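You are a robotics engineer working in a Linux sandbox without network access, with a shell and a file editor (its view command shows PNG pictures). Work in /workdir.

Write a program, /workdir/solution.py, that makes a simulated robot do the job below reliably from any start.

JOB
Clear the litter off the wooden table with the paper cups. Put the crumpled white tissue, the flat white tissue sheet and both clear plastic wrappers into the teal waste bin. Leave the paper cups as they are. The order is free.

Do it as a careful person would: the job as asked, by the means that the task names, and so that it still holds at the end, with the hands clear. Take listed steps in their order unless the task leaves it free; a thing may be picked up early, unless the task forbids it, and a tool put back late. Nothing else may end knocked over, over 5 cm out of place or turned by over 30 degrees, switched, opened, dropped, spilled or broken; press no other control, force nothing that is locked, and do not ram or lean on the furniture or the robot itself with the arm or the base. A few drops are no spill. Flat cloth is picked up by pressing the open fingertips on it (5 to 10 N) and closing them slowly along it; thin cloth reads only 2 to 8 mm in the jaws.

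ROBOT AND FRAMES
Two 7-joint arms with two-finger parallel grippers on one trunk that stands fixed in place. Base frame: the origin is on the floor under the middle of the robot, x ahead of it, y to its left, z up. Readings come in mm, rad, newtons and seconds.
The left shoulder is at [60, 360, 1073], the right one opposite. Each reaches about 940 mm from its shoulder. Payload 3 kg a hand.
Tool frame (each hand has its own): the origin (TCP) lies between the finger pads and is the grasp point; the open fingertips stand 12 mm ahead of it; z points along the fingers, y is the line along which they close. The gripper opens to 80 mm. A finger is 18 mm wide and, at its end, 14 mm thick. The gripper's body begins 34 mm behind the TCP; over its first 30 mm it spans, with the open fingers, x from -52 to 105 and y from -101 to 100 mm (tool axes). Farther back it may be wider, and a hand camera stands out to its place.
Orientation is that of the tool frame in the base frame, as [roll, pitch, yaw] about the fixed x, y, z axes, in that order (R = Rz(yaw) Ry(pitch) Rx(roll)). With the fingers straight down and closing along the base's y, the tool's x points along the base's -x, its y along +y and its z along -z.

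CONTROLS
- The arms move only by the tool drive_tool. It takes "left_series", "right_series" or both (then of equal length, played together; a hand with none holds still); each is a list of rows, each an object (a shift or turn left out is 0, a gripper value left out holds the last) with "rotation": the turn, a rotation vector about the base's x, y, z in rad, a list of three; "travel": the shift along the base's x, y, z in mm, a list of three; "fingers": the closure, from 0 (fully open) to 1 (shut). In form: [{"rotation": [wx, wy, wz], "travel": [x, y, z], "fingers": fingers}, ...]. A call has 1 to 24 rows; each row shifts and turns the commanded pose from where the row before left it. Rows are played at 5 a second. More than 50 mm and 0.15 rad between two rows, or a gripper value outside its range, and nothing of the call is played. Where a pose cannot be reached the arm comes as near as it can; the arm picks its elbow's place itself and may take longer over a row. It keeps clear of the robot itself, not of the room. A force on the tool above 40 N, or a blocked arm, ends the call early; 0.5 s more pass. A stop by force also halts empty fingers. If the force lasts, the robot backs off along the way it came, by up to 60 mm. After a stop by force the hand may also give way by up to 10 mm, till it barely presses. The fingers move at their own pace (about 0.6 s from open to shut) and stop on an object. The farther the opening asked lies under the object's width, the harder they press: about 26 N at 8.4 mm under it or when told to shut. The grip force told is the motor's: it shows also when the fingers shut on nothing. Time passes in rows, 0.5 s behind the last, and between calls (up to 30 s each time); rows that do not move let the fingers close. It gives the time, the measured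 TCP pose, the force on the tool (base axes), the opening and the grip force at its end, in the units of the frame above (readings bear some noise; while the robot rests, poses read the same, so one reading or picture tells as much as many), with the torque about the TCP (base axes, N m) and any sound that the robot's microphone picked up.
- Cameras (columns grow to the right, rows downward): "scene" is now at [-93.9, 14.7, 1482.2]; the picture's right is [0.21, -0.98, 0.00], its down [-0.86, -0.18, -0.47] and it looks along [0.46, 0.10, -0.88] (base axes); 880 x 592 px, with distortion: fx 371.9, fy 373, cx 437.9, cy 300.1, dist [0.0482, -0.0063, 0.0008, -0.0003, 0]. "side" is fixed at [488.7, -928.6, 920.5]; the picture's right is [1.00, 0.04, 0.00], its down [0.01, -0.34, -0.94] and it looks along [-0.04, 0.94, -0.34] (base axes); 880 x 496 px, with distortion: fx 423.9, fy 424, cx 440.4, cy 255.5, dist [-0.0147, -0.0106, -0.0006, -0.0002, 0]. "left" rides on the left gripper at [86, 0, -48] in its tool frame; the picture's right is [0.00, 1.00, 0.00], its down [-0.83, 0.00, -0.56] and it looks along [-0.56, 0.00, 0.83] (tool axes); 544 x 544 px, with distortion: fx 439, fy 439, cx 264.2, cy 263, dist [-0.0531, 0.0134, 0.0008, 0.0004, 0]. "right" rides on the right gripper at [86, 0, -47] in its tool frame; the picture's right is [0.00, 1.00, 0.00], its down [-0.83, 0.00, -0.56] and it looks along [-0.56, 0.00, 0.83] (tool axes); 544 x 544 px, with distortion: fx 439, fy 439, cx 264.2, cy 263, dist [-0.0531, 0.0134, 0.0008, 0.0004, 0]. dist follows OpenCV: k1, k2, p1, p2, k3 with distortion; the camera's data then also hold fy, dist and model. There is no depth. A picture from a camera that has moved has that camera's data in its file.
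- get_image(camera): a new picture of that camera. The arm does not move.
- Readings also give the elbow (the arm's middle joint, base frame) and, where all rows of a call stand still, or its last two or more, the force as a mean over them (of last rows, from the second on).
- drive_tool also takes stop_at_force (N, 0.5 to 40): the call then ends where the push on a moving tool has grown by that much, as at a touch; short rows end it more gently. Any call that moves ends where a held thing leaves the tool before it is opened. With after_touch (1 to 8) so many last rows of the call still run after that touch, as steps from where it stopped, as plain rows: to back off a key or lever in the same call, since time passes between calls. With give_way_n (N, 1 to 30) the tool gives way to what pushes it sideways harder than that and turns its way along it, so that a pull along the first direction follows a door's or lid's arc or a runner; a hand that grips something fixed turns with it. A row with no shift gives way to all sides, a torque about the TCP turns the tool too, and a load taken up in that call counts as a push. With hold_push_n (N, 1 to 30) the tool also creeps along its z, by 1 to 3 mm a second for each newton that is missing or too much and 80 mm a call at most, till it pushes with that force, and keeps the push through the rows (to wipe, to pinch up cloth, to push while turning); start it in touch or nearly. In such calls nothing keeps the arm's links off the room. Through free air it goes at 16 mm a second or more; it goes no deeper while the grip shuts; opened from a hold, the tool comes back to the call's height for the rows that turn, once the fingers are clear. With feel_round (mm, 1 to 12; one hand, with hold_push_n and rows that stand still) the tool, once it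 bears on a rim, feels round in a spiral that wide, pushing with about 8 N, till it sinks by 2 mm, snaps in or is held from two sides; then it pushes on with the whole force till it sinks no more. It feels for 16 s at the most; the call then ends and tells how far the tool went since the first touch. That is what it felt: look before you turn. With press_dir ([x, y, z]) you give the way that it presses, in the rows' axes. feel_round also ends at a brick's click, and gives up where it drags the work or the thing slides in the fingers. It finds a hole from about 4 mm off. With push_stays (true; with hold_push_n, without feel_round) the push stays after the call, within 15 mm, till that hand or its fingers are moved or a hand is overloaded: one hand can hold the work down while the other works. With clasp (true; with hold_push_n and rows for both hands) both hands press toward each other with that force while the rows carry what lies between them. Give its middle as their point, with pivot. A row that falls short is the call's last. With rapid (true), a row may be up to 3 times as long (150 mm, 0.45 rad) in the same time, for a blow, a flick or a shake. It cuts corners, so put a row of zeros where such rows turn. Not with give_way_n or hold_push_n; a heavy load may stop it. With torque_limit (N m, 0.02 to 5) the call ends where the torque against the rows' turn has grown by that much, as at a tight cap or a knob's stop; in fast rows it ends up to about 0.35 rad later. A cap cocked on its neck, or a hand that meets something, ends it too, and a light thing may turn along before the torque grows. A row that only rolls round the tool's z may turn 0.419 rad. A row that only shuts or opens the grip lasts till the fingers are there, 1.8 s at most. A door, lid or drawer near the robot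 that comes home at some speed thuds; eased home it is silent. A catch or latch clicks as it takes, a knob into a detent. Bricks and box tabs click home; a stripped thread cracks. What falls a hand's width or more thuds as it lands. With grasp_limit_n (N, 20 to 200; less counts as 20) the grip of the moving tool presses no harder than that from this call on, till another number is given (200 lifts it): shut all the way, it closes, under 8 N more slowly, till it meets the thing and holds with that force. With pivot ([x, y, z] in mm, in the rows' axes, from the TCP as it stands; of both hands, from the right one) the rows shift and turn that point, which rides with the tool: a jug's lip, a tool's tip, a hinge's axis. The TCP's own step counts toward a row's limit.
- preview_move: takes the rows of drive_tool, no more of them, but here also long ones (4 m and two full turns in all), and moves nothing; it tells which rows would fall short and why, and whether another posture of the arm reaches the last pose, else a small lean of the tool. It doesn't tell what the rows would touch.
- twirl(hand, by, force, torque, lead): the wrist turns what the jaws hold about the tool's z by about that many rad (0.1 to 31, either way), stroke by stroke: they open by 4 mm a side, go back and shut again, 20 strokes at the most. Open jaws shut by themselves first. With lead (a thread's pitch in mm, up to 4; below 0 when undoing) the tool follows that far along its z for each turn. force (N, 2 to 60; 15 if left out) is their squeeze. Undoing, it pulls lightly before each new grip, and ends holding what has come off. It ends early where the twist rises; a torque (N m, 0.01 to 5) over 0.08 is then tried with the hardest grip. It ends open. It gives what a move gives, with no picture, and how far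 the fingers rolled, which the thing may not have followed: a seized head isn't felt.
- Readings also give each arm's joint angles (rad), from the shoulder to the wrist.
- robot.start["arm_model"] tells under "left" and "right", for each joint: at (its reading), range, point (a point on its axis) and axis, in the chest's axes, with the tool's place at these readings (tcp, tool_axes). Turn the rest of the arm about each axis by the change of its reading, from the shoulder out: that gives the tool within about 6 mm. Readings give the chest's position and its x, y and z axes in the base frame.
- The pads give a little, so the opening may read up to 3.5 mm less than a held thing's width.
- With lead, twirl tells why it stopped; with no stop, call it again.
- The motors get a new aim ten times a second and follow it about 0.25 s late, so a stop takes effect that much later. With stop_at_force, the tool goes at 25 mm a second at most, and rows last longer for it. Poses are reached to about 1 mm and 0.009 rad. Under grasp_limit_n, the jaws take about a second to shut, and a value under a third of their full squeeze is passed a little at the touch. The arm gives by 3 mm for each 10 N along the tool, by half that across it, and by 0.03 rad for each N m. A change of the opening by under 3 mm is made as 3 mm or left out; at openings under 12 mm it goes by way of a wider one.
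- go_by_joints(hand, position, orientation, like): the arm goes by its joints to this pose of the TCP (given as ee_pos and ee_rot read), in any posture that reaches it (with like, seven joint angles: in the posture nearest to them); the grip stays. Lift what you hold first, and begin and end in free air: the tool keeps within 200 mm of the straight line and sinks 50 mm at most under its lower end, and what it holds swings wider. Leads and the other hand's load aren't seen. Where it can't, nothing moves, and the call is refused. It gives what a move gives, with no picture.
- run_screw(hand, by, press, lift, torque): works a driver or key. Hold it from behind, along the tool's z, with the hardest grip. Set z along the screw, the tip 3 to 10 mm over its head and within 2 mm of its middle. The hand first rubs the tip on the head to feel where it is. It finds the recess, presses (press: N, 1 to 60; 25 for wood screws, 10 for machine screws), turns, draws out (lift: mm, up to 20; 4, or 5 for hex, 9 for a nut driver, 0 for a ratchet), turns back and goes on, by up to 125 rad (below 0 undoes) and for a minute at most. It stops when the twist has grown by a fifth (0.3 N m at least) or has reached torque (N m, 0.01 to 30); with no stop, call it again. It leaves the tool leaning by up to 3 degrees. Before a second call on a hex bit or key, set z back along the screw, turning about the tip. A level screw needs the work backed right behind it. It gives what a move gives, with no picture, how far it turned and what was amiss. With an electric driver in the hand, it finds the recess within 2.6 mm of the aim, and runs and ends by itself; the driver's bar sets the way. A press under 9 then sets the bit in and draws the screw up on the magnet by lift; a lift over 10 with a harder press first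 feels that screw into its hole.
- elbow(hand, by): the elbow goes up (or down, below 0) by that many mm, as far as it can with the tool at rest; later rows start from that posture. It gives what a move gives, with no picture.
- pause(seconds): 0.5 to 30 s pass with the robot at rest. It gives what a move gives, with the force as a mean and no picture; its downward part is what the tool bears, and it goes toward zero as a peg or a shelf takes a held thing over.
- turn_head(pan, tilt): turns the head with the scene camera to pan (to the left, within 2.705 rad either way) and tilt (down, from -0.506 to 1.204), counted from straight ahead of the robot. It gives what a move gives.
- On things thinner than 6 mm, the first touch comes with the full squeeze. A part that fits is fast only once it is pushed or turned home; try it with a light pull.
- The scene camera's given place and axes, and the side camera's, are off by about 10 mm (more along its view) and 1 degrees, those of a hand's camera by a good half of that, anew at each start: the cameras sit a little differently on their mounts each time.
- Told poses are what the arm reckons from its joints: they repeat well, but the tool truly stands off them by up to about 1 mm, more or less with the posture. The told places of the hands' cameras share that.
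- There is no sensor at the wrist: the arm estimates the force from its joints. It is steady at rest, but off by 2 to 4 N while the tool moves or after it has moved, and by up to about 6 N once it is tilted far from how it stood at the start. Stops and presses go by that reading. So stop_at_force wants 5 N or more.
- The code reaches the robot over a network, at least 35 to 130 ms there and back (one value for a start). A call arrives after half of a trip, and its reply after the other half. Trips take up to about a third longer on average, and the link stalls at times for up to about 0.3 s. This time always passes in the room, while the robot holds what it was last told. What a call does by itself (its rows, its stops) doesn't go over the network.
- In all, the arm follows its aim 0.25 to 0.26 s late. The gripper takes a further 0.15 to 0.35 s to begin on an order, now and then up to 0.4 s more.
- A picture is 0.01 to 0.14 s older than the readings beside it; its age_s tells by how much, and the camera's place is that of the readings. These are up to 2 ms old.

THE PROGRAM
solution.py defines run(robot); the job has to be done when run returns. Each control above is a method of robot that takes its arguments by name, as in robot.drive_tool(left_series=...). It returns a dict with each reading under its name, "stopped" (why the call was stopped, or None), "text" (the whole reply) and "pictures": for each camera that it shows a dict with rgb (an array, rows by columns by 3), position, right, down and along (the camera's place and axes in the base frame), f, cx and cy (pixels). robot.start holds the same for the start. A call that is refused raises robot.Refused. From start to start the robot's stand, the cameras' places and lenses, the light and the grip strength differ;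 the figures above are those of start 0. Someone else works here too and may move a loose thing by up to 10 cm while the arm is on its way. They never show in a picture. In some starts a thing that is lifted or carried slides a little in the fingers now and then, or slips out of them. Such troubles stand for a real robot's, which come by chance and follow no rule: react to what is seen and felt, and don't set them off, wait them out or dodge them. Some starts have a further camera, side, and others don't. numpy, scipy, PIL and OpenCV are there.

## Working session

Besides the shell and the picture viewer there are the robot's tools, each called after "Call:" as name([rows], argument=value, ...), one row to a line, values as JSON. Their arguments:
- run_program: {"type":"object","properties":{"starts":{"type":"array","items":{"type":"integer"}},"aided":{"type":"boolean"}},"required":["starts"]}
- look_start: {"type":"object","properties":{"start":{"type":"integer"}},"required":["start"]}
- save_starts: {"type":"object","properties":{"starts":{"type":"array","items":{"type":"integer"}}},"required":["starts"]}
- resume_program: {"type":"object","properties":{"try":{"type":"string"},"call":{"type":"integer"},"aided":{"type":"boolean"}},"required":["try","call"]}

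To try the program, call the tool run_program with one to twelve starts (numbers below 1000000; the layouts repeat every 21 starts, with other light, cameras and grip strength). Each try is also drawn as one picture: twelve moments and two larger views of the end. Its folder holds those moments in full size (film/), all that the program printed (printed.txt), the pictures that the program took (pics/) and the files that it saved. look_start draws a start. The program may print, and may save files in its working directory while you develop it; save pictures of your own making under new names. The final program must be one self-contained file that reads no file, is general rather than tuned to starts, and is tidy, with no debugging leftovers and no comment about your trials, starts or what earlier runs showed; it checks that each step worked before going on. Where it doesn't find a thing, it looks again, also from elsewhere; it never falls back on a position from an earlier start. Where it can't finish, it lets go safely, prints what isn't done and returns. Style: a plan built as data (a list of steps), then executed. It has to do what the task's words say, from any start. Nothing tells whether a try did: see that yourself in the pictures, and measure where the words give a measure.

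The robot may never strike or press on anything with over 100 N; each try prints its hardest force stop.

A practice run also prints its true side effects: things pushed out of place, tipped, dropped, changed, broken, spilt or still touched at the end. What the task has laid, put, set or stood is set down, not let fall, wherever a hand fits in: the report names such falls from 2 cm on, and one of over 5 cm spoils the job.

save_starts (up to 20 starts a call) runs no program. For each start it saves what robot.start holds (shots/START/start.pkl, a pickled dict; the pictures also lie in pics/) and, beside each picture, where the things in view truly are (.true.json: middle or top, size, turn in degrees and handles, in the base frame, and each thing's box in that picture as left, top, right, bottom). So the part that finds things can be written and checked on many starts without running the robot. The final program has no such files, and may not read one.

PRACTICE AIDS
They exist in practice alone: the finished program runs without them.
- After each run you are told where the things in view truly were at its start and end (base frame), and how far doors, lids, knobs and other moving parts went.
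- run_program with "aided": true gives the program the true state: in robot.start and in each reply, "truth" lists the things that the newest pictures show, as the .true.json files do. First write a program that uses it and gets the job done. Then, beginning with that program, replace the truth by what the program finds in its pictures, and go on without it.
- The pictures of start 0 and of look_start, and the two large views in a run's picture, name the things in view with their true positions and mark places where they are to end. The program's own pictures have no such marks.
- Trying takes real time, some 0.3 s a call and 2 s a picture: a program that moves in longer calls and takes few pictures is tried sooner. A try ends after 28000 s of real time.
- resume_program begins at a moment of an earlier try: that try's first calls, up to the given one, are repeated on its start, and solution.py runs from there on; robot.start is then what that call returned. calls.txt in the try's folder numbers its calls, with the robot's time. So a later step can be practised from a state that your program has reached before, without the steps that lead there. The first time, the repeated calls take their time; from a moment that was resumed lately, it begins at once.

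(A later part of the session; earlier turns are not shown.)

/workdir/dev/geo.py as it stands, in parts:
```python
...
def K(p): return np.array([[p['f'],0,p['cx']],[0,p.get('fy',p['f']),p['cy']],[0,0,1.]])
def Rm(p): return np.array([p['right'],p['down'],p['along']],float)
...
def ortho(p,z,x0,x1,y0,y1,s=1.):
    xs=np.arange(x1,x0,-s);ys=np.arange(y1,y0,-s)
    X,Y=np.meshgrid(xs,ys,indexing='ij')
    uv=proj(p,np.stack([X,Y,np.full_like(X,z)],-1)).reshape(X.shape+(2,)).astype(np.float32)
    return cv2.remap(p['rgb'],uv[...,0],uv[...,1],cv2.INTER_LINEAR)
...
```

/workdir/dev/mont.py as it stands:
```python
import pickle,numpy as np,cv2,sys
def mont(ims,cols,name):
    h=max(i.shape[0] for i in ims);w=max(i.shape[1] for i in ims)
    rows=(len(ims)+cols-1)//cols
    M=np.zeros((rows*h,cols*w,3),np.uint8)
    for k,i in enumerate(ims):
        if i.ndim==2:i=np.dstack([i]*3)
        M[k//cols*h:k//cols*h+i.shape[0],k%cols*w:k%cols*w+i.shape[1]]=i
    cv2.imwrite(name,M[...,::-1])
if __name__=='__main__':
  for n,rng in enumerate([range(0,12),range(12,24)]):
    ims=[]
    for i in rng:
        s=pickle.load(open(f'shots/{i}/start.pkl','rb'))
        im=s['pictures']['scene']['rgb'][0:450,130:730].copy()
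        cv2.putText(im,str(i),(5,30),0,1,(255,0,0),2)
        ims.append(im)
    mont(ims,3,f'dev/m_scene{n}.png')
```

Call:
run_program(starts=[11,12,13,14,15,16,22,24], aided=true)

```text
start 11: the program crashed; ended at 22 s after 17 calls; force stops 0; side effects: none; picture: runs/008_start11/film.png
truly, at the start (base frame, mm): crumpled tissue middle [528.0, 72.0, 726.0]; teal waste bin middle [345.0, -172.0, 165.0], turned -90.0 degrees; clear plastic wrapper middle [542.0, 212.0, 715.0], its own corners [[497.0, 254.0, 724.0], [480.0, 212.0, 711.0], [578.0, 163.0, 718.0], [602.0, 202.0, 716.0]], 79% lying open; tissue sheet middle [651.0, 145.0, 714.0], its own corners [[576.0, 180.0, 711.0], [593.0, 94.0, 722.0], [721.0, 131.0, 720.0], [710.0, 198.0, 710.0]], 90% lying open; clear plastic wrapper middle [695.0, 210.0, 719.0], its own corners [[687.0, 253.0, 726.0], [654.0, 237.0, 725.0], [700.0, 160.0, 722.0], [721.0, 176.0, 713.0]], 73% lying open; paper cup middle [493.0, 414.0, 743.0], turned 153.0 degrees; paper cup middle [495.0, 418.0, 742.0], turned 153.0 degrees; paper cup middle [498.0, 423.0, 742.0], turned 153.0 degrees; paper cup middle [501.0, 428.0, 741.0], turned 153.0 degrees; paper cup middle [548.0, 532.0, 758.0], turned -56.0 degrees; paper cup middle [548.0, 532.0, 753.0], turned -56.0 degrees; paper cup middle [646.0, 404.0, 741.0], turned -22.0 degrees; paper cup middle [655.0, 488.0, 742.0], turned -117.0 degrees; paper cup middle [663.0, 484.0, 742.0], turned 80.0 degrees; paper cup middle [535.0, 616.0, 764.0], turned -33.0 degrees; paper cup middle [672.0, 481.0, 741.0], turned -145.0 degrees
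truly, at the end (base frame, mm): crumpled tissue middle [528.0, 72.0, 726.0]; teal waste bin middle [345.0, -172.0, 165.0], turned -90.0 degrees; clear plastic wrapper middle [542.0, 212.0, 715.0], its own corners [[497.0, 254.0, 724.0], [480.0, 212.0, 711.0], [578.0, 163.0, 718.0], [602.0, 202.0, 716.0]], 79% lying open; tissue sheet middle [651.0, 145.0, 714.0], its own corners [[576.0, 180.0, 711.0], [593.0, 94.0, 722.0], [721.0, 131.0, 720.0], [710.0, 198.0, 710.0]], 90% lying open; clear plastic wrapper middle [695.0, 210.0, 719.0], its own corners [[687.0, 253.0, 726.0], [654.0, 237.0, 725.0], [700.0, 160.0, 722.0], [721.0, 176.0, 713.0]], 73% lying open
2.6 [ 330 -520 1080] [329.8, -519.5, 1079.2] [-0.103, -0.831, -0.387, 2.726, -0.295, 1.22, -0.269] None
4.0 [ 400  420 1080] [399.6, 420.1, 1080.0] [-0.091, -0.654, -0.079, 2.66, -0.049, 1.136, -0.133] None
7.8 [ 541.  120. 1070.] [540.7, 119.9, 1069.5] [0.058, 0.024, 0.353, 2.03, 0.183, 1.187, 1.031] None
10.3 [ 608.  186. 1083.] [608.3, 186.6, 1083.5] [0.035, 0.403, 0.353, 1.466, -0.138, 1.751, 0.0] None
13.1 [ 619.  299. 1064.] [619.0, 298.7, 1064.1] [-0.19, 0.061, 0.347, 2.014, -0.188, 1.091, -1.351] None
15.8 [ 675.  204. 1078.] [675.5, 203.5, 1078.3] [-0.145, 0.154, 0.449, 1.943, -0.333, 0.84, -2.316] None
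19.0 [ 381. -114.  933.] [380.5, -114.2, 932.8] [0.525, 0.532, 0.611, 1.758, -0.503, 1.395, -0.262] None
21.3 [ 444. -205.  890.] [437.1, -195.8, 893.8] [0.803, 1.271, 0.422, 0.497, -0.204, 2.016, 0.34] None
Traceback (most recent call last):
  File "solution.py", line 34, in run
    L.look(b+[0,0,0],0,.5,680);pic('b2')
    ~~~~~~^^^^^^^^^^^^^^^^^^^^
  File "solution.py", line 19, in look
    s.go(np.array(c)-R.apply(np.array([-.56,0,.83])*dist+[86,0,-48]),yaw,lean)
    ~~~~^^^^^^^^^^^^^^^^^^^^^^^^^^^^^^^^^^^^^^^^^^^^^^^^^^^^^^^^^^^^^^^^^^^^^^
  File "solution.py", line 14, in go
    for i in range(0,n,24): s.st=s.r.drive_tool(**{s.h+'_series':rows[i:i+24]})
                                 ~~~~~~~~~~~~~~^^^^^^^^^^^^^^^^^^^^^^^^^^^^^^^^
Refused: row 1 steps farther than a row can; nothing moved

start 12: the program ran to its end; ended at 22 s after 18 calls; force stops 0; side effects: none; picture: runs/008_start12/film.png
truly, at the start (base frame, mm): crumpled tissue middle [528.0, 73.0, 726.0]; teal waste bin middle [345.0, -172.0, 165.0], turned -90.0 degrees; clear plastic wrapper middle [541.0, 212.0, 715.0], its own corners [[497.0, 254.0, 724.0], [480.0, 212.0, 711.0], [578.0, 163.0, 718.0], [602.0, 202.0, 716.0]], 79% lying open; tissue sheet middle [651.0, 145.0, 714.0], its own corners [[576.0, 180.0, 711.0], [593.0, 95.0, 722.0], [721.0, 131.0, 720.0], [710.0, 198.0, 710.0]], 90% lying open; clear plastic wrapper middle [695.0, 210.0, 719.0], its own corners [[687.0, 253.0, 726.0], [654.0, 238.0, 725.0], [700.0, 160.0, 722.0], [721.0, 176.0, 713.0]], 73% lying open; paper cup middle [493.0, 414.0, 743.0], turned 153.0 degrees; paper cup middle [646.0, 404.0, 741.0], turned -22.0 degrees; paper cup middle [495.0, 418.0, 742.0], turned 153.0 degrees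; paper cup middle [498.0, 423.0, 742.0], turned 153.0 degrees; paper cup middle [501.0, 428.0, 741.0], turned 153.0 degrees; paper cup middle [655.0, 488.0, 742.0], turned -117.0 degrees; paper cup middle [548.0, 532.0, 758.0], turned -56.0 degrees; paper cup middle [663.0, 484.0, 742.0], turned 80.0 degrees; paper cup middle [671.0, 481.0, 741.0], turned -145.0 degrees; paper cup middle [548.0, 532.0, 753.0], turned -56.0 degrees; paper cup middle [741.0, 349.0, 743.0], turned 9.0 degrees
truly, at the end (base frame, mm): crumpled tissue middle [528.0, 73.0, 726.0]; teal waste bin middle [345.0, -172.0, 165.0], turned -90.0 degrees; clear plastic wrapper middle [541.0, 212.0, 715.0], its own corners [[497.0, 254.0, 724.0], [480.0, 212.0, 711.0], [578.0, 163.0, 718.0], [602.0, 202.0, 716.0]], 79% lying open; tissue sheet middle [651.0, 145.0, 714.0], its own corners [[576.0, 180.0, 711.0], [593.0, 95.0, 722.0], [721.0, 131.0, 720.0], [710.0, 198.0, 710.0]], 90% lying open; clear plastic wrapper middle [695.0, 210.0, 719.0], its own corners [[687.0, 253.0, 726.0], [654.0, 238.0, 725.0], [700.0, 160.0, 722.0], [721.0, 176.0, 713.0]], 73% lying open

start 13: the program ran to its end; ended at 25 s after 18 calls; force stops 0; side effects: none; picture: runs/008_start13/film.png
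truly, at the start (base frame, mm): crumpled tissue middle [528.0, 72.0, 726.0]; teal waste bin middle [345.0, -172.0, 165.0], turned -90.0 degrees; clear plastic wrapper middle [542.0, 212.0, 715.0], its own corners [[497.0, 254.0, 724.0], [480.0, 212.0, 711.0], [578.0, 163.0, 718.0], [602.0, 202.0, 716.0]], 79% lying open; tissue sheet middle [651.0, 145.0, 714.0], its own corners [[576.0, 180.0, 711.0], [593.0, 94.0, 722.0], [721.0, 131.0, 720.0], [710.0, 198.0, 710.0]], 90% lying open; clear plastic wrapper middle [695.0, 210.0, 719.0], its own corners [[687.0, 253.0, 726.0], [654.0, 237.0, 725.0], [700.0, 160.0, 722.0], [721.0, 176.0, 713.0]], 73% lying open; paper cup middle [493.0, 414.0, 743.0], turned 153.0 degrees; paper cup middle [495.0, 418.0, 742.0], turned 153.0 degrees; paper cup middle [498.0, 423.0, 742.0], turned 153.0 degrees; paper cup middle [501.0, 428.0, 741.0], turned 153.0 degrees; paper cup middle [548.0, 532.0, 758.0], turned -56.0 degrees; paper cup middle [548.0, 532.0, 753.0], turned -56.0 degrees; paper cup middle [646.0, 404.0, 741.0], turned -22.0 degrees; paper cup middle [680.0, 554.0, 795.0], turned -175.0 degrees; paper cup middle [681.0, 559.0, 794.0], turned -74.0 degrees; paper cup middle [655.0, 488.0, 742.0], turned -117.0 degrees; paper cup middle [663.0, 484.0, 742.0], turned 80.0 degrees
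truly, at the end (base frame, mm): crumpled tissue middle [528.0, 72.0, 726.0]; teal waste bin middle [345.0, -172.0, 165.0], turned -90.0 degrees; clear plastic wrapper middle [542.0, 212.0, 715.0], its own corners [[497.0, 254.0, 724.0], [480.0, 212.0, 711.0], [578.0, 163.0, 718.0], [602.0, 202.0, 716.0]], 79% lying open; tissue sheet middle [651.0, 145.0, 714.0], its own corners [[576.0, 180.0, 711.0], [593.0, 94.0, 722.0], [721.0, 131.0, 720.0], [710.0, 198.0, 710.0]], 90% lying open; clear plastic wrapper middle [695.0, 210.0, 719.0], its own corners [[687.0, 253.0, 726.0], [654.0, 237.0, 725.0], [700.0, 160.0, 722.0], [721.0, 176.0, 713.0]], 73% lying open

start 14: the program ran to its end; ended at 22 s after 18 calls; force stops 0; side effects: none; picture: runs/008_start14/film.png
truly, at the start (base frame, mm): crumpled tissue middle [528.0, 72.0, 726.0]; teal waste bin middle [345.0, -172.0, 165.0], turned -90.0 degrees; clear plastic wrapper middle [542.0, 212.0, 715.0], its own corners [[497.0, 254.0, 724.0], [480.0, 212.0, 711.0], [578.0, 163.0, 718.0], [602.0, 202.0, 716.0]], 79% lying open; tissue sheet middle [651.0, 145.0, 714.0], its own corners [[576.0, 180.0, 711.0], [593.0, 94.0, 722.0], [721.0, 131.0, 720.0], [710.0, 198.0, 710.0]], 90% lying open; clear plastic wrapper middle [695.0, 210.0, 719.0], its own corners [[687.0, 253.0, 726.0], [654.0, 237.0, 725.0], [700.0, 160.0, 722.0], [721.0, 176.0, 713.0]], 73% lying open; paper cup middle [495.0, 418.0, 742.0], turned 153.0 degrees; paper cup middle [493.0, 414.0, 743.0], turned 153.0 degrees; paper cup middle [498.0, 423.0, 742.0], turned 153.0 degrees; paper cup middle [501.0, 428.0, 741.0], turned 153.0 degrees; paper cup middle [548.0, 532.0, 758.0], turned -56.0 degrees; paper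 cup middle [548.0, 532.0, 753.0], turned -56.0 degrees; paper cup middle [646.0, 404.0, 741.0], turned -22.0 degrees; paper cup middle [680.0, 554.0, 795.0], turned -175.0 degrees; paper cup middle [655.0, 488.0, 742.0], turned -117.0 degrees; paper cup middle [681.0, 559.0, 794.0], turned -74.0 degrees; paper cup middle [663.0, 484.0, 742.0], turned 80.0 degrees
truly, at the end (base frame, mm): crumpled tissue middle [528.0, 72.0, 726.0]; teal waste bin middle [345.0, -172.0, 165.0], turned -90.0 degrees; clear plastic wrapper middle [542.0, 212.0, 715.0], its own corners [[497.0, 254.0, 724.0], [480.0, 212.0, 711.0], [578.0, 163.0, 718.0], [602.0, 202.0, 716.0]], 79% lying open; tissue sheet middle [651.0, 145.0, 714.0], its own corners [[576.0, 180.0, 711.0], [593.0, 94.0, 722.0], [721.0, 131.0, 720.0], [710.0, 198.0, 710.0]], 90% lying open; clear plastic wrapper middle [695.0, 210.0, 719.0], its own corners [[687.0, 253.0, 726.0], [654.0, 237.0, 725.0], [700.0, 160.0, 722.0], [721.0, 176.0, 713.0]], 73% lying open

start 15: the program crashed; ended at 23 s after 17 calls; force stops 0; side effects: none; picture: runs/008_start15/film.png
truly, at the start (base frame, mm): crumpled tissue middle [528.0, 72.0, 726.0]; teal waste bin middle [345.0, -172.0, 165.0], turned -90.0 degrees; clear plastic wrapper middle [542.0, 212.0, 715.0], its own corners [[497.0, 254.0, 724.0], [480.0, 212.0, 711.0], [578.0, 163.0, 718.0], [602.0, 202.0, 716.0]], 79% lying open; tissue sheet middle [651.0, 145.0, 714.0], its own corners [[576.0, 180.0, 711.0], [593.0, 94.0, 722.0], [721.0, 131.0, 720.0], [710.0, 198.0, 710.0]], 90% lying open; clear plastic wrapper middle [695.0, 210.0, 719.0], its own corners [[687.0, 253.0, 726.0], [654.0, 237.0, 725.0], [700.0, 160.0, 722.0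], [721.0, 176.0, 713.0]], 73% lying open; paper cup middle [493.0, 414.0, 743.0], turned 153.0 degrees; paper cup middle [495.0, 418.0, 742.0], turned 153.0 degrees; paper cup middle [498.0, 423.0, 742.0], turned 153.0 degrees; paper cup middle [501.0, 428.0, 741.0], turned 153.0 degrees; paper cup middle [548.0, 532.0, 758.0], turned -56.0 degrees; paper cup middle [548.0, 532.0, 753.0], turned -56.0 degrees; paper cup middle [646.0, 404.0, 741.0], turned -22.0 degrees; paper cup middle [655.0, 488.0, 742.0], turned -117.0 degrees; paper cup middle [663.0, 484.0, 742.0], turned 80.0 degrees; paper cup middle [535.0, 616.0, 764.0], turned -33.0 degrees; paper cup middle [672.0, 481.0, 741.0], turned -145.0 degrees
truly, at the end (base frame, mm): crumpled tissue middle [528.0, 72.0, 726.0]; teal waste bin middle [345.0, -172.0, 165.0], turned -90.0 degrees; clear plastic wrapper middle [542.0, 212.0, 715.0], its own corners [[497.0, 254.0, 724.0], [480.0, 212.0, 711.0], [578.0, 163.0, 718.0], [602.0, 202.0, 716.0]], 79% lying open; tissue sheet middle [651.0, 145.0, 714.0], its own corners [[576.0, 180.0, 711.0], [593.0, 94.0, 722.0], [721.0, 131.0, 720.0], [710.0, 198.0, 710.0]], 90% lying open
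3.6 [ 330 -520 1080] [330.6, -519.0, 1079.5] [-0.079, -0.834, -0.4, 2.723, -0.312, 1.227, -0.248] None
5.0 [ 400  420 1080] [400.0, 420.0, 1080.2] [-0.073, -0.654, -0.094, 2.658, -0.059, 1.136, -0.122] None
8.9 [ 539.   97. 1073.] [537.8, 96.2, 1072.9] [0.096, 0.045, 0.358, 1.998, 0.178, 1.194, 1.079] None
11.5 [ 606.  163. 1086.] [606.8, 163.0, 1086.4] [0.066, 0.428, 0.361, 1.426, -0.129, 1.77, 0.035] None
14.2 [ 617.  275. 1067.] [616.6, 275.6, 1066.9] [-0.162, 0.065, 0.363, 2.002, -0.187, 1.107, -1.312] None
17.0 [ 672.  181. 1081.] [672.2, 180.3, 1081.5] [-0.12, 0.166, 0.466, 1.92, -0.339, 0.862, -2.283] None
20.1 [ 340. -158.  933.] [340.0, -157.4, 932.3] [0.63, 0.606, 0.62, 1.651, -0.497, 1.461, -0.182] None
22.5 [ 403. -249.  890.] [389.9, -230.7, 898.6] [0.908, 1.258, 0.377, 0.492, -0.182, 2.002, 0.316] None
Traceback (most recent call last):
  File "solution.py", line 34, in run
    L.look(b+[0,0,0],0,.5,680);pic('b2')
    ~~~~~~^^^^^^^^^^^^^^^^^^^^
  File "solution.py", line 19, in look
    s.go(np.array(c)-R.apply(np.array([-.56,0,.83])*dist+[86,0,-48]),yaw,lean)
    ~~~~^^^^^^^^^^^^^^^^^^^^^^^^^^^^^^^^^^^^^^^^^^^^^^^^^^^^^^^^^^^^^^^^^^^^^^
  File "solution.py", line 14, in go
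    for i in range(0,n,24): s.st=s.r.drive_tool(**{s.h+'_series':rows[i:i+24]})
                                 ~~~~~~~~~~~~~~^^^^^^^^^^^^^^^^^^^^^^^^^^^^^^^^
Refused: row 1 steps farther than a row can; nothing moved

start 16: the program ran to its end; ended at 26 s after 18 calls; force stops 0; side effects: none; picture: runs/008_start16/film.png
truly, at the start (base frame, mm): crumpled tissue middle [528.0, 73.0, 726.0]; teal waste bin middle [345.0, -172.0, 165.0], turned -90.0 degrees; clear plastic wrapper middle [541.0, 212.0, 715.0], its own corners [[497.0, 254.0, 724.0], [480.0, 212.0, 711.0], [578.0, 163.0, 718.0], [602.0, 202.0, 716.0]], 79% lying open; tissue sheet middle [651.0, 145.0, 714.0], its own corners [[576.0, 180.0, 711.0], [593.0, 95.0, 722.0], [721.0, 131.0, 720.0], [710.0, 198.0, 710.0]], 90% lying open; clear plastic wrapper middle [695.0, 210.0, 719.0], its own corners [[687.0, 253.0, 726.0], [654.0, 238.0, 725.0], [700.0, 160.0, 722.0], [721.0, 176.0, 713.0]], 73% lying open; paper cup middle [493.0, 414.0, 743.0], turned 153.0 degrees; paper cup middle [495.0, 418.0, 742.0], turned 153.0 degrees; paper cup middle [498.0, 423.0, 742.0], turned 153.0 degrees; paper cup middle [501.0, 428.0, 741.0], turned 153.0 degrees; paper cup middle [646.0, 404.0, 741.0], turned -22.0 degrees; paper cup middle [548.0, 532.0, 758.0], turned -56.0 degrees; paper cup middle [548.0, 532.0, 753.0], turned -56.0 degrees; paper cup middle [741.0, 349.0, 743.0], turned 9.0 degrees; paper cup middle [741.0, 355.0, 743.0], turned 144.0 degrees; paper cup middle [741.0, 360.0, 742.0], turned 144.0 degrees; paper cup middle [655.0, 488.0, 742.0], turned -117.0 degrees
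truly, at the end (base frame, mm): crumpled tissue middle [528.0, 73.0, 726.0]; teal waste bin middle [345.0, -172.0, 165.0], turned -90.0 degrees; clear plastic wrapper middle [541.0, 212.0, 715.0], its own corners [[497.0, 254.0, 724.0], [480.0, 212.0, 711.0], [578.0, 163.0, 718.0], [602.0, 202.0, 716.0]], 79% lying open; tissue sheet middle [651.0, 145.0, 714.0], its own corners [[576.0, 180.0, 711.0], [593.0, 95.0, 722.0], [721.0, 131.0, 720.0], [710.0, 198.0, 710.0]], 90% lying open; clear plastic wrapper middle [695.0, 210.0, 719.0], its own corners [[687.0, 253.0, 726.0], [654.0, 238.0, 725.0], [700.0, 160.0, 722.0], [721.0, 176.0, 713.0]], 73% lying open

start 22: the program crashed; ended at 23 s after 17 calls; force stops 0; side effects: none; picture: runs/008_start22/film.png
truly, at the start (base frame, mm): crumpled tissue middle [528.0, 22.0, 726.0]; teal waste bin middle [345.0, -222.0, 165.0], turned -90.0 degrees; clear plastic wrapper middle [542.0, 162.0, 715.0], its own corners [[497.0, 204.0, 724.0], [480.0, 162.0, 711.0], [578.0, 113.0, 718.0], [602.0, 152.0, 716.0]], 79% lying open; tissue sheet middle [651.0, 95.0, 714.0], its own corners [[576.0, 130.0, 711.0], [593.0, 44.0, 722.0], [721.0, 81.0, 720.0], [710.0, 148.0, 710.0]], 90% lying open; clear plastic wrapper middle [695.0, 160.0, 719.0], its own corners [[687.0, 203.0, 726.0], [654.0, 187.0, 725.0], [700.0, 110.0, 722.0], [721.0, 126.0, 713.0]], 73% lying open; paper cup middle [493.0, 364.0, 743.0], turned 153.0 degrees; paper cup middle [495.0, 368.0, 742.0], turned 153.0 degrees; paper cup middle [498.0, 373.0, 742.0], turned 153.0 degrees; paper cup middle [501.0, 378.0, 741.0], turned 153.0 degrees; paper cup middle [646.0, 354.0, 741.0], turned -22.0 degrees; paper cup middle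 [548.0, 482.0, 758.0], turned -56.0 degrees; paper cup middle [548.0, 482.0, 753.0], turned -56.0 degrees; paper cup middle [655.0, 438.0, 742.0], turned -117.0 degrees; paper cup middle [663.0, 434.0, 742.0], turned 80.0 degrees; paper cup middle [672.0, 431.0, 741.0], turned -145.0 degrees; paper cup middle [680.0, 504.0, 795.0], turned -175.0 degrees
truly, at the end (base frame, mm): crumpled tissue middle [528.0, 22.0, 726.0]; teal waste bin middle [345.0, -222.0, 165.0], turned -90.0 degrees; clear plastic wrapper middle [542.0, 162.0, 715.0], its own corners [[497.0, 204.0, 724.0], [480.0, 162.0, 711.0], [578.0, 113.0, 718.0], [602.0, 152.0, 716.0]], 79% lying open; tissue sheet middle [651.0, 95.0, 714.0], its own corners [[576.0, 130.0, 711.0], [593.0, 44.0, 722.0], [721.0, 81.0, 720.0], [710.0, 148.0, 710.0]], 90% lying open; clear plastic wrapper middle [695.0, 160.0, 719.0], its own corners [[687.0, 203.0, 726.0], [654.0, 187.0, 725.0], [700.0, 110.0, 722.0], [721.0, 126.0, 713.0]], 73% lying open
2.6 [ 330 -520 1080] [330.6, -519.0, 1079.9] [-0.216, -0.801, -0.283, 2.728, -0.211, 1.201, -0.34] None
4.2 [ 400  420 1080] [400.0, 420.3, 1079.8] [-0.045, -0.658, -0.12, 2.66, -0.077, 1.134, -0.108] None
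8.8 [ 520.   42. 1077.] [520.1, 42.0, 1077.6] [0.164, 0.073, 0.391, 1.96, 0.178, 1.187, 1.182] None
11.3 [ 588.  108. 1090.] [588.4, 107.1, 1090.9] [0.131, 0.445, 0.4, 1.395, -0.112, 1.784, 0.133] None
14.9 [ 599.  220. 1072.] [598.2, 219.5, 1070.9] [-0.105, 0.051, 0.408, 2.005, -0.178, 1.134, -1.213] None
17.6 [ 654.  126. 1085.] [654.8, 125.9, 1085.6] [-0.059, 0.176, 0.504, 1.894, -0.379, 0.906, -2.168] None
20.3 [ 372. -168.  933.] [370.6, -168.6, 931.5] [0.682, 0.654, 0.538, 1.541, -0.49, 1.482, -0.241] None
22.3 [ 435. -258.  890.] [410.1, -222.3, 906.0] [0.939, 1.244, 0.3, 0.478, -0.232, 2.007, 0.096] None
Traceback (most recent call last):
  File "solution.py", line 34, in run
    L.look(b+[0,0,0],0,.5,680);pic('b2')
    ~~~~~~^^^^^^^^^^^^^^^^^^^^
  File "solution.py", line 19, in look
    s.go(np.array(c)-R.apply(np.array([-.56,0,.83])*dist+[86,0,-48]),yaw,lean)
    ~~~~^^^^^^^^^^^^^^^^^^^^^^^^^^^^^^^^^^^^^^^^^^^^^^^^^^^^^^^^^^^^^^^^^^^^^^
  File "solution.py", line 14, in go
    for i in range(0,n,24): s.st=s.r.drive_tool(**{s.h+'_series':rows[i:i+24]})
                                 ~~~~~~~~~~~~~~^^^^^^^^^^^^^^^^^^^^^^^^^^^^^^^^
Refused: row 1 steps farther than a row can; nothing moved

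start 24: the program crashed; ended at 24 s after 17 calls; force stops 0; side effects: none; picture: runs/008_start24/film.png
truly, at the start (base frame, mm): crumpled tissue middle [578.0, 72.0, 726.0]; teal waste bin middle [395.0, -172.0, 165.0], turned -90.0 degrees; clear plastic wrapper middle [592.0, 212.0, 715.0], its own corners [[547.0, 254.0, 724.0], [530.0, 212.0, 711.0], [628.0, 163.0, 718.0], [652.0, 202.0, 716.0]], 79% lying open; tissue sheet middle [701.0, 145.0, 714.0], its own corners [[626.0, 180.0, 711.0], [643.0, 94.0, 722.0], [771.0, 131.0, 720.0], [760.0, 198.0, 710.0]], 90% lying open; clear plastic wrapper middle [745.0, 210.0, 719.0], its own corners [[737.0, 253.0, 726.0], [704.0, 237.0, 725.0], [750.0, 160.0, 722.0], [771.0, 176.0, 713.0]], 73% lying open; paper cup middle [543.0, 414.0, 743.0], turned 153.0 degrees; paper cup middle [545.0, 418.0, 742.0], turned 153.0 degrees; paper cup middle [548.0, 423.0, 742.0], turned 153.0 degrees; paper cup middle [551.0, 428.0, 741.0], turned 153.0 degrees; paper cup middle [696.0, 404.0, 741.0], turned -22.0 degrees; paper cup middle [598.0, 532.0, 758.0], turned -56.0 degrees; paper cup middle [598.0, 532.0, 753.0], turned -56.0 degrees; paper cup middle [791.0, 349.0, 743.0], turned 9.0 degrees; paper cup middle [791.0, 355.0, 743.0], turned 144.0 degrees; paper cup middle [705.0, 488.0, 742.0], turned -117.0 degrees; paper cup middle [791.0, 360.0, 742.0], turned 144.0 degrees
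truly, at the end (base frame, mm): crumpled tissue middle [578.0, 72.0, 726.0]; teal waste bin middle [395.0, -172.0, 165.0], turned -90.0 degrees; clear plastic wrapper middle [592.0, 212.0, 715.0], its own corners [[547.0, 254.0, 724.0], [530.0, 212.0, 711.0], [628.0, 163.0, 718.0], [652.0, 202.0, 716.0]], 79% lying open; tissue sheet middle [701.0, 145.0, 714.0], its own corners [[626.0, 180.0, 711.0], [643.0, 94.0, 722.0], [771.0, 131.0, 720.0], [760.0, 198.0, 710.0]], 90% lying open; clear plastic wrapper middle [745.0, 210.0, 719.0], its own corners [[737.0, 253.0, 726.0], [704.0, 237.0, 725.0], [750.0, 160.0, 722.0], [771.0, 176.0, 713.0]], 73% lying open
3.6 [ 330 -520 1080] [331.3, -520.6, 1079.4] [-0.15, -0.81, -0.342, 2.723, -0.262, 1.21, -0.295] None
5.4 [ 400  420 1080] [399.4, 419.7, 1079.7] [-0.051, -0.658, -0.113, 2.662, -0.073, 1.134, -0.112] None
10.0 [ 583.  105. 1063.] [583.5, 105.7, 1064.1] [0.133, 0.169, 0.283, 1.864, 0.145, 1.213, 1.056] None
13.2 [ 651.  171. 1076.] [651.3, 170.9, 1076.1] [0.105, 0.574, 0.312, 1.216, -0.162, 1.819, 0.009] None
16.0 [ 662.  283. 1058.] [661.1, 282.9, 1058.1] [-0.192, 0.211, 0.387, 1.845, -0.25, 1.138, -1.302] None
18.9 [ 717.  189. 1071.] [717.0, 188.6, 1070.5] [-0.182, 0.312, 0.524, 1.772, -0.435, 0.887, -2.262] None
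22.0 [ 382. -153.  933.] [382.2, -153.1, 932.5] [0.616, 0.639, 0.581, 1.583, -0.518, 1.471, -0.248] None
24.0 [ 445. -244.  890.] [423.2, -212.5, 903.7] [0.897, 1.265, 0.363, 0.456, -0.276, 2.023, 0.131] None
Traceback (most recent call last):
  File "solution.py", line 34, in run
    L.look(b+[0,0,0],0,.5,680);pic('b2')
    ~~~~~~^^^^^^^^^^^^^^^^^^^^
  File "solution.py", line 19, in look
    s.go(np.array(c)-R.apply(np.array([-.56,0,.83])*dist+[86,0,-48]),yaw,lean)
    ~~~~^^^^^^^^^^^^^^^^^^^^^^^^^^^^^^^^^^^^^^^^^^^^^^^^^^^^^^^^^^^^^^^^^^^^^^
  File "solution.py", line 14, in go
    for i in range(0,n,24): s.st=s.r.drive_tool(**{s.h+'_series':rows[i:i+24]})
                                 ~~~~~~~~~~~~~~^^^^^^^^^^^^^^^^^^^^^^^^^^^^^^^^
Refused: row 1 steps farther than a row can; nothing moved
```

```bash
cd /workdir/dev; ls ../runs/008_start11/pics | tr '\n' ' '; cat > load.py <<'E'
import json,glob,cv2,numpy as np
def pics(run,cam='left'):
    out=[]
    for f in sorted(glob.glob(f'/workdir/runs/{run}/pics/*_{cam}.png')):
        p=json.load(open(f[:-4]+'.json'));p['rgb']=cv2.imread(f)[...,::-1].copy();p['name']=f.split('/')[-1][:-4];out.append(p)
    return out
E
cat > cal_test.py <<'E'
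from load import *
from geo import *
from mont import mont
import itertools,time
from scipy.optimize import least_squares
from scipy.spatial.transform import Rotation as Rot
def norm(p,uv): 
    n=cv2.undistortPoints(np.asarray(uv,float).reshape(-1,1,2),K(p),np.asarray(p['dist'],float)).reshape(-1,2)
    n=np.c_[n,np.ones(len(n))];return n/np.linalg.norm(n,axis=1,keepdims=True)
def calib(V):
    sift=cv2.SIFT_create(contrastThreshold=0.008)
    F=[]
    for p in V:
        g=cv2.cvtColor(p['rgb'],cv2.COLOR_RGB2GRAY)
        k,d=sift.detectAndCompute(g,None);F.append((norm(p,[x.pt for x in k]),d))
    A=[]
    for i,j in itertools.combinations(range(len(V)),2):
        m=cv2.BFMatcher().knnMatch(F[i][1],F[j][1],k=2)
        A+=[(i,j,F[i][0][a.queryIdx],F[j][0][a.trainIdx]) for a,b in m if a.distance<.75*b.distance]
    I,J,a,b=[np.array(x) for x in zip(*A)]
    O=np.array([p['position'] for p in V]);R=np.array([Rm(p) for p in V])
    def gap(x):
        Q=Rot.from_rotvec(x[3:]).as_matrix()
        o=O+np.einsum('k,nkj->nj',x[:3],R)
        da=np.einsum('nk,nkj->nj',a@Q.T,R[I]);db=np.einsum('nk,nkj->nj',b@Q.T,R[J])
        n=np.cross(da,db);w=o[J]-o[I];nn=(n*n).sum(1)
        t=(np.cross(w,db)*n).sum(1)/nn
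        return (w*n).sum(1)/np.sqrt(nn),o[I]+da*t[:,None],t
    g,P,t=gap(np.zeros(6));ok=(abs(g)<30)&(t>250)&(t<700)
    I,J,a,b=I[ok],J[ok],a[ok],b[ok]
    x=np.zeros(6)
    for sc in(5,2,.7):
        x=least_squares(lambda x:np.r_[gap(x)[0],x/[8,8,8,.015,.015,.015]*sc],x,loss='cauchy',f_scale=sc,x_scale=[1,1,1,.002,.002,.002]).x
    g,P,t=gap(x);inl=abs(g)<1
    print(len(A),ok.sum(),inl.sum(),np.round(x[:3],1),np.round(np.degrees(x[3:]),2),'z',np.round(np.percentile(P[inl,2],[2,10,25,50,90])),np.round(np.median(abs(g)),2))
    return x
def fix(p,x):
    q=dict(p);R=Rm(p);q['position']=np.array(p['position'])+x[:3]@R
    q['right'],q['down'],q['along']=Rot.from_rotvec(x[3:]).as_matrix().T@R;return q
if __name__=='__main__':
    ims=[]
    for s in [11,12,13,14,15,16,22,24]:
        P=pics(f'008_start{s}');V=P[1:5];x=calib(V)
        V=[fix(p,x) for p in V]
        ox,oy={22:(0,-50),24:(50,0)}.get(s,(0,0))
        b=(400+ox,850+ox,-70+oy,420+oy)
        im=np.mean([ortho(p,713,*b) for p in V],0).astype(np.uint8)
        for c in [[576,180],[593,94],[721,131],[710,198],[497,254],[480,212],[602,202],[687,253],[654,237],[571,48],[538,126],[484,65],[515,31]]:
            cv2.circle(im,(int(b[3]-c[1]-oy),int(b[1]-c[0]-ox)),2,(255,0,0),-1)
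        ims.append(im)
    mont(ims,4,'o.png')
E
python3 cal_test.py
```

```text
000_left.json 000_left.png 000_right.json 000_right.png 000_scene.json 000_scene.png 000_side.json 000_side.png 005_scene.json 005_scene.png 007_left.json 007_left.png 010_left.json 010_left.png 012_left.json 012_left.png 015_left.json 015_left.png 017_left.json 017_left.png 020_left.json 020_left.png 538 304 268 [-1.000e-01 -2.400e+00  4.509e+02] [-76.54   0.28  -0.15] z [716. 716. 716. 717. 717.] 0.35
496 199 175 [ -0.5  -1.7 453. ] [7.92 0.5  0.21] z [712. 714. 715. 717. 727.] 0.19
460 208 169 [ 3.000e-01 -2.900e+00  4.525e+02] [ 4.000e-02 -1.428e+01 -1.000e-02] z [697. 697. 698. 699. 703.] 0.22
446 225 161 [  0.6  -6.2 464.3] [ 8.49  8.97 -0.23] z [665. 668. 688. 690. 701.] 0.46
370 165 110 [-2.900e+00  4.000e-01  4.384e+02] [-0.63 12.79 -0.04] z [723. 724. 726. 730. 735.] 0.42
449 210 169 [  1.8   3.3 439. ] [-17.18  33.     0.13] z [696. 696. 696. 697. 704.] 0.17
463 183 140 [ -0.7  -2.4 455.4] [ 8.49  8.06 -0.17] z [708. 712. 716. 724. 733.] 0.26
472 237 162 [ -0.8  -2.3 451.4] [-0.06 22.57 -0.14] z [701. 702. 703. 706. 722.] 0.5
```

View /workdir/dev/o.png

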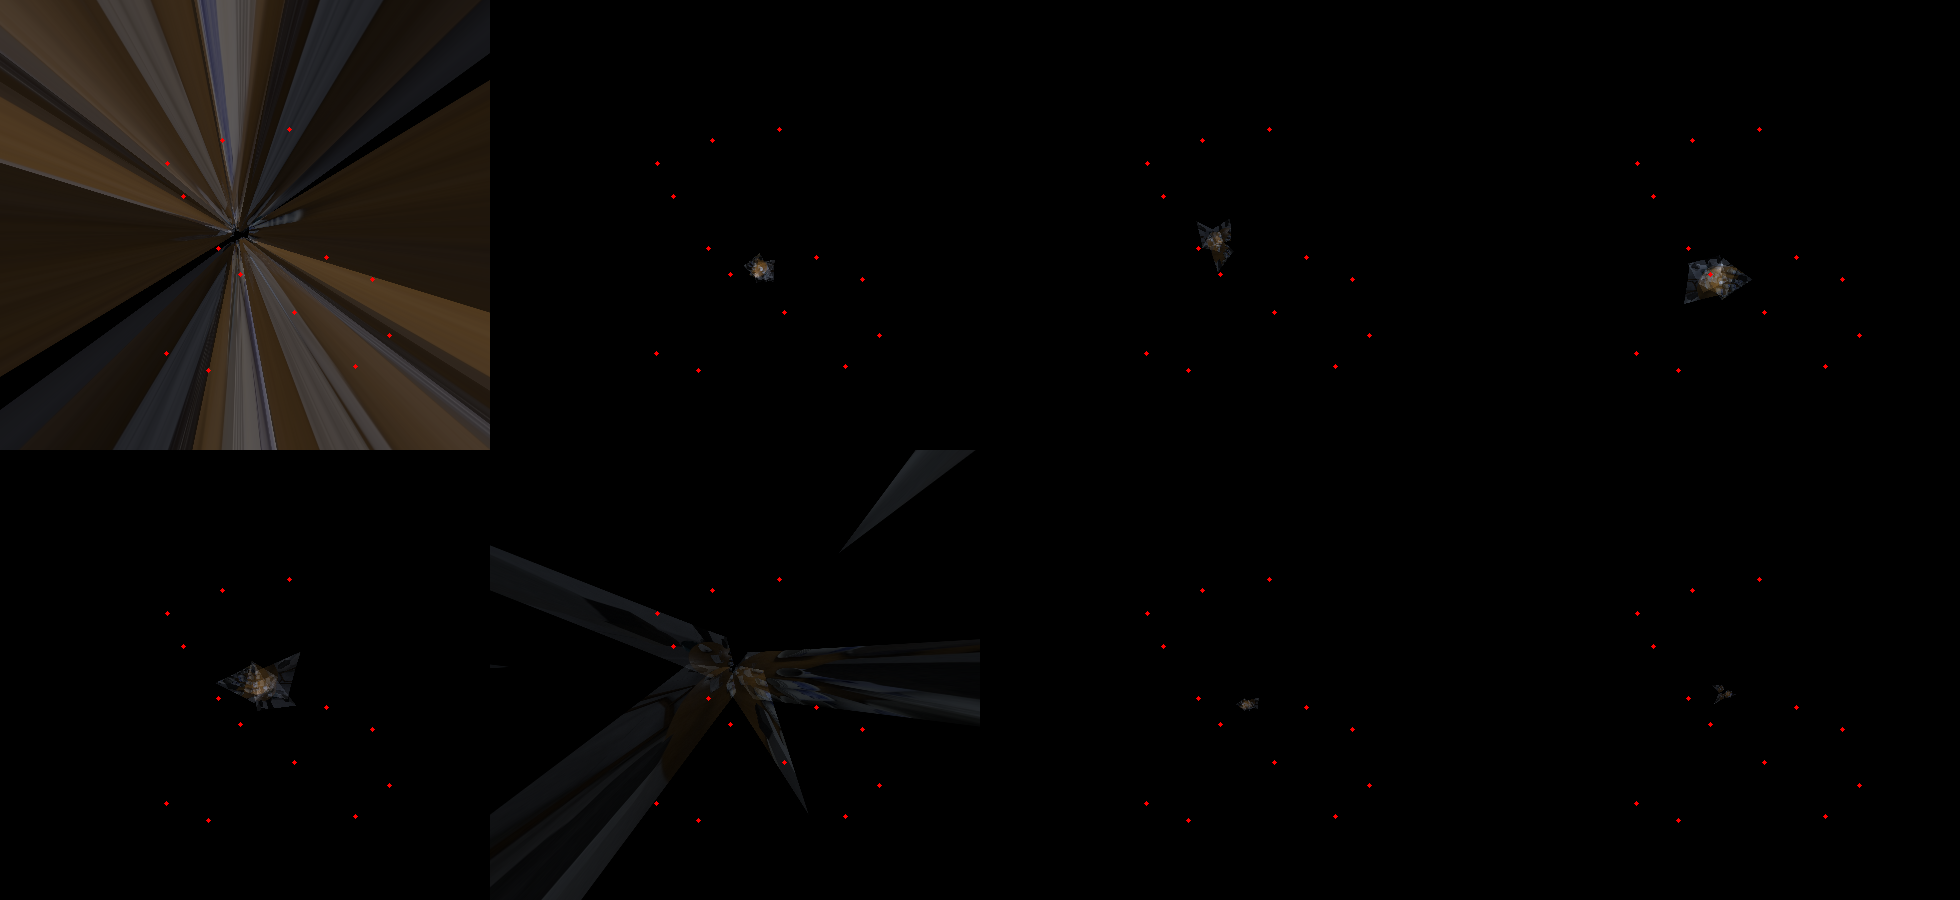

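```bash
cd /workdir/dev; python3 - <<'E'
s=open('cal_test.py').read()
s=s.replace("""        x=least_squares(lambda x:np.r_[gap(x)[0],x/[8,8,8,.015,.015,.015]*sc],x,loss='cauchy',f_scale=sc,x_scale=[1,1,1,.002,.002,.002]).x
""","""        def res(x):
            g,P,t=gap(x);e=g/t*450/sc
            return np.r_[np.sign(e)*np.sqrt(np.log1p(e*e)),x/[6,6,6,.012,.012,.012]]
        x=least_squares(res,x,x_scale=[1,1,1,.002,.002,.002]).x
""")
s=s.replace("x=calib(V)","x=calib(V);calib(V+P[:1])")
open('cal_test.py','w').write(s)
E
python3 cal_test.py
```

```text
538 304 224 [-1.6  1.2  0.5] [-0.32  0.01 -0.2 ] z [707. 710. 714. 750. 767.] 0.51
771 373 248 [ 0.2  1.4 -9.8] [-0.29 -0.22  0.82] z [707. 710. 714. 755. 768.] 0.53
496 199 110 [-1.4  7.8  0.1] [-0.61 -0.38 -0.02] z [708. 710. 712. 715. 752.] 0.83
705 257 144 [-0.8  7.8 -1. ] [-0.61 -0.44 -0.08] z [708. 710. 712. 716. 768.] 0.8
460 208 122 [-8.  -3.6  0.3] [-0.08  0.13 -0.45] z [705. 711. 716. 744. 771.] 0.63
686 263 153 [-8.2 -3.6  1.8] [-0.09  0.16 -0.49] z [706. 711. 716. 748. 771.] 0.61
446 225 135 [ 1.3  2.5 -3.1] [-0.4  -0.36 -0.62] z [710. 713. 715. 721. 772.] 0.8
644 300 189 [ 1.8  1.5 -1.7] [-0.52 -0.41 -0.55] z [711. 714. 717. 748. 779.] 0.7
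370 165 89 [-7.7  1.   0.1] [-0.07  0.1   0.13] z [710. 711. 713. 733. 769.] 0.87
544 204 97 [-7.2  1.3 -4. ] [-0.02  0.03  0.36] z [709. 711. 713. 738. 770.] 1.2
449 210 116 [ 0.4 -1.8 -1.3] [ 0.43 -0.28  0.05] z [707. 713. 717. 757. 770.] 0.76
707 289 167 [ -1.   -1.3 -11.3] [ 0.53 -0.11 -0.17] z [708. 713. 724. 763. 772.] 0.65
463 183 95 [ 6.9 -0.2  0.4] [-0.04 -0.07 -0.55] z [711. 713. 718. 743. 771.] 0.91
717 249 120 [ 7.8  0.1 -7.2] [-0.   -0.16 -0.02] z [709. 714. 720. 757. 772.] 1.06
472 237 141 [ 4.1 -3.4  1.6] [-0.3  -0.27  0.65] z [706. 708. 711. 716. 770.] 0.66
676 313 175 [ 3.2 -4.   7.2] [-0.37 -0.17  0.4 ] z [706. 708. 711. 730. 770.] 0.71
```

View /workdir/dev/o.png

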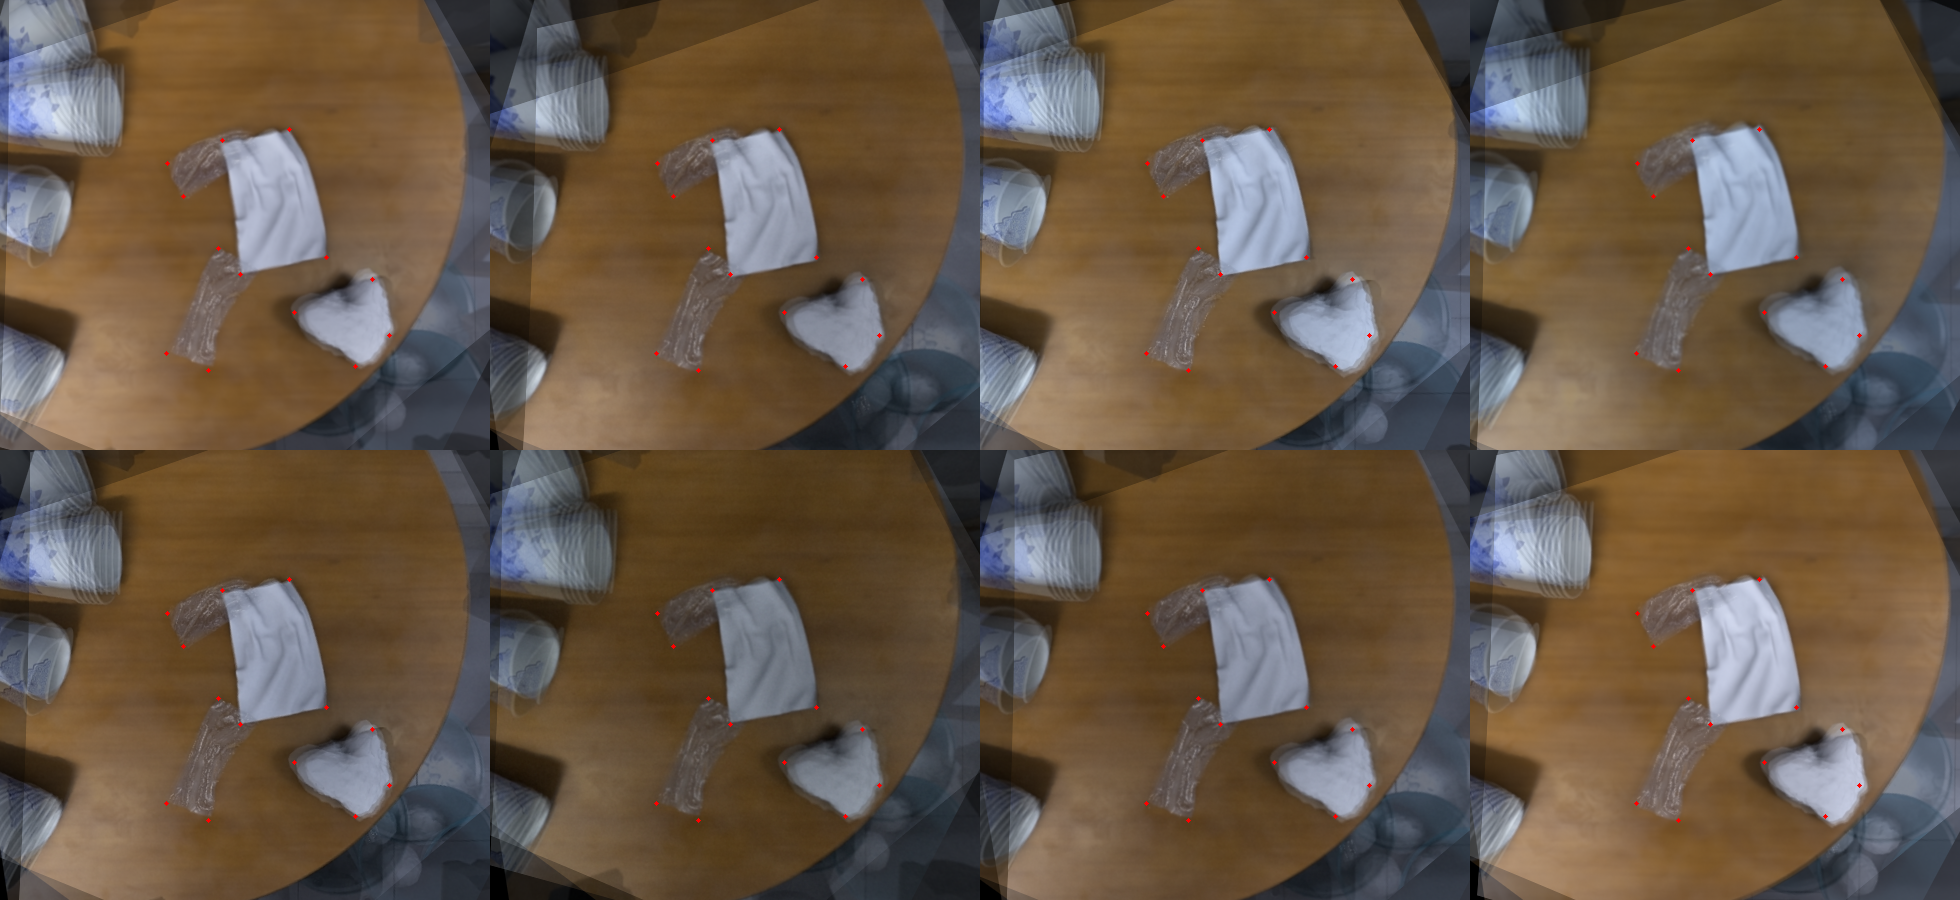

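```bash
cd /workdir/dev; cat > pale_test.py <<'E'
from cal_test import *
import io,contextlib
ims=[]
for s in [11,12,13,14,15,16,22,24]:
    P=pics(f'008_start{s}');V=P[1:5]
    with contextlib.redirect_stdout(io.StringIO()): x=calib(V)
    V=[fix(p,x) for p in V]
    ox,oy={22:(0,-50),24:(50,0)}.get(s,(0,0))
    b=(330+ox,950+ox,-150+oy,500+oy)
    M=[]
    for p in V:
        im=cv2.GaussianBlur(p['rgb'].astype(np.float32),(0,0),1.2)
        r=(im[...,2]+2)/(im[...,0]+2)
        r[370:,:170]=0;r[370:,374:]=0
        q=dict(p);q['rgb']=r
        o=ortho(q,713,*b,1.5);q['rgb']=(r>0).astype(np.float32);o[ortho(q,713,*b,1.5)<.999]=np.nan
        M.append(o)
    M=np.array(M);m=np.nanmin(M,0);m[(~np.isnan(M)).sum(0)<2]=0
    at=lambda x,y:np.round(np.percentile(m[int((b[1]-x-ox)/1.5)-6:int((b[1]-x-ox)/1.5)+6,int((b[3]-y-oy)/1.5)-6:int((b[3]-y-oy)/1.5)+6],[5,50,95]),2)
    print(s,'wood',at(620,280),at(780,100),at(450,300),'w1',at(541,212),'w2',at(685,225),'sheet',at(650,145),'cr',at(528,73))
    ims.append(cv2.applyColorMap(np.clip(m*200,0,255).astype(np.uint8),cv2.COLORMAP_TURBO)[...,::-1])
mont(ims,4,'o.png')
E
python3 -W ignore pale_test.py
```

```text
11 wood [0.37 0.38 0.4 ] [0.33 0.35 0.36] [0.39 0.41 0.42] w1 [0.77 0.79 0.83] w2 [0.71 0.74 0.77] sheet [1.14 1.15 1.16] cr [1.13 1.15 1.15]
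12 wood [0.36 0.37 0.39] [0.32 0.34 0.35] [0.38 0.4  0.43] w1 [0.73 0.78 0.82] w2 [0.6  0.69 0.73] sheet [1.15 1.16 1.16] cr [1.14 1.14 1.15]
13 wood [0.39 0.4  0.42] [0.34 0.36 0.37] [0.41 0.43 0.47] w1 [0.78 0.83 0.87] w2 [0.64 0.73 0.8 ] sheet [1.22 1.23 1.24] cr [1.2  1.22 1.23]
14 wood [0.41 0.42 0.44] [0.35 0.37 0.4 ] [0.41 0.44 0.47] w1 [0.82 0.86 0.9 ] w2 [0.67 0.75 0.81] sheet [1.25 1.27 1.28] cr [1.25 1.26 1.27]
15 wood [0.36 0.38 0.4 ] [0.32 0.34 0.35] [0.38 0.4  0.42] w1 [0.75 0.79 0.82] w2 [0.66 0.72 0.77] sheet [1.18 1.18 1.19] cr [1.17 1.18 1.19]
16 wood [0.35 0.36 0.39] [0.3  0.31 0.33] [0.37 0.39 0.41] w1 [0.73 0.78 0.81] w2 [0.66 0.74 0.78] sheet [1.15 1.15 1.17] cr [1.07 1.14 1.15]
22 wood [0.36 0.38 0.4 ] [0.31 0.33 0.35] [0.37 0.39 0.41] w1 [0.79 0.83 0.89] w2 [0.68 0.74 0.79] sheet [1.17 1.17 1.18] cr [1.16 1.16 1.17]
24 wood [0.37 0.38 0.4 ] [0.32 0.34 0.35] [0.38 0.4  0.43] w1 [0.75 0.79 0.84] w2 [0.67 0.73 0.75] sheet [1.14 1.14 1.15] cr [1.12 1.13 1.14]
```

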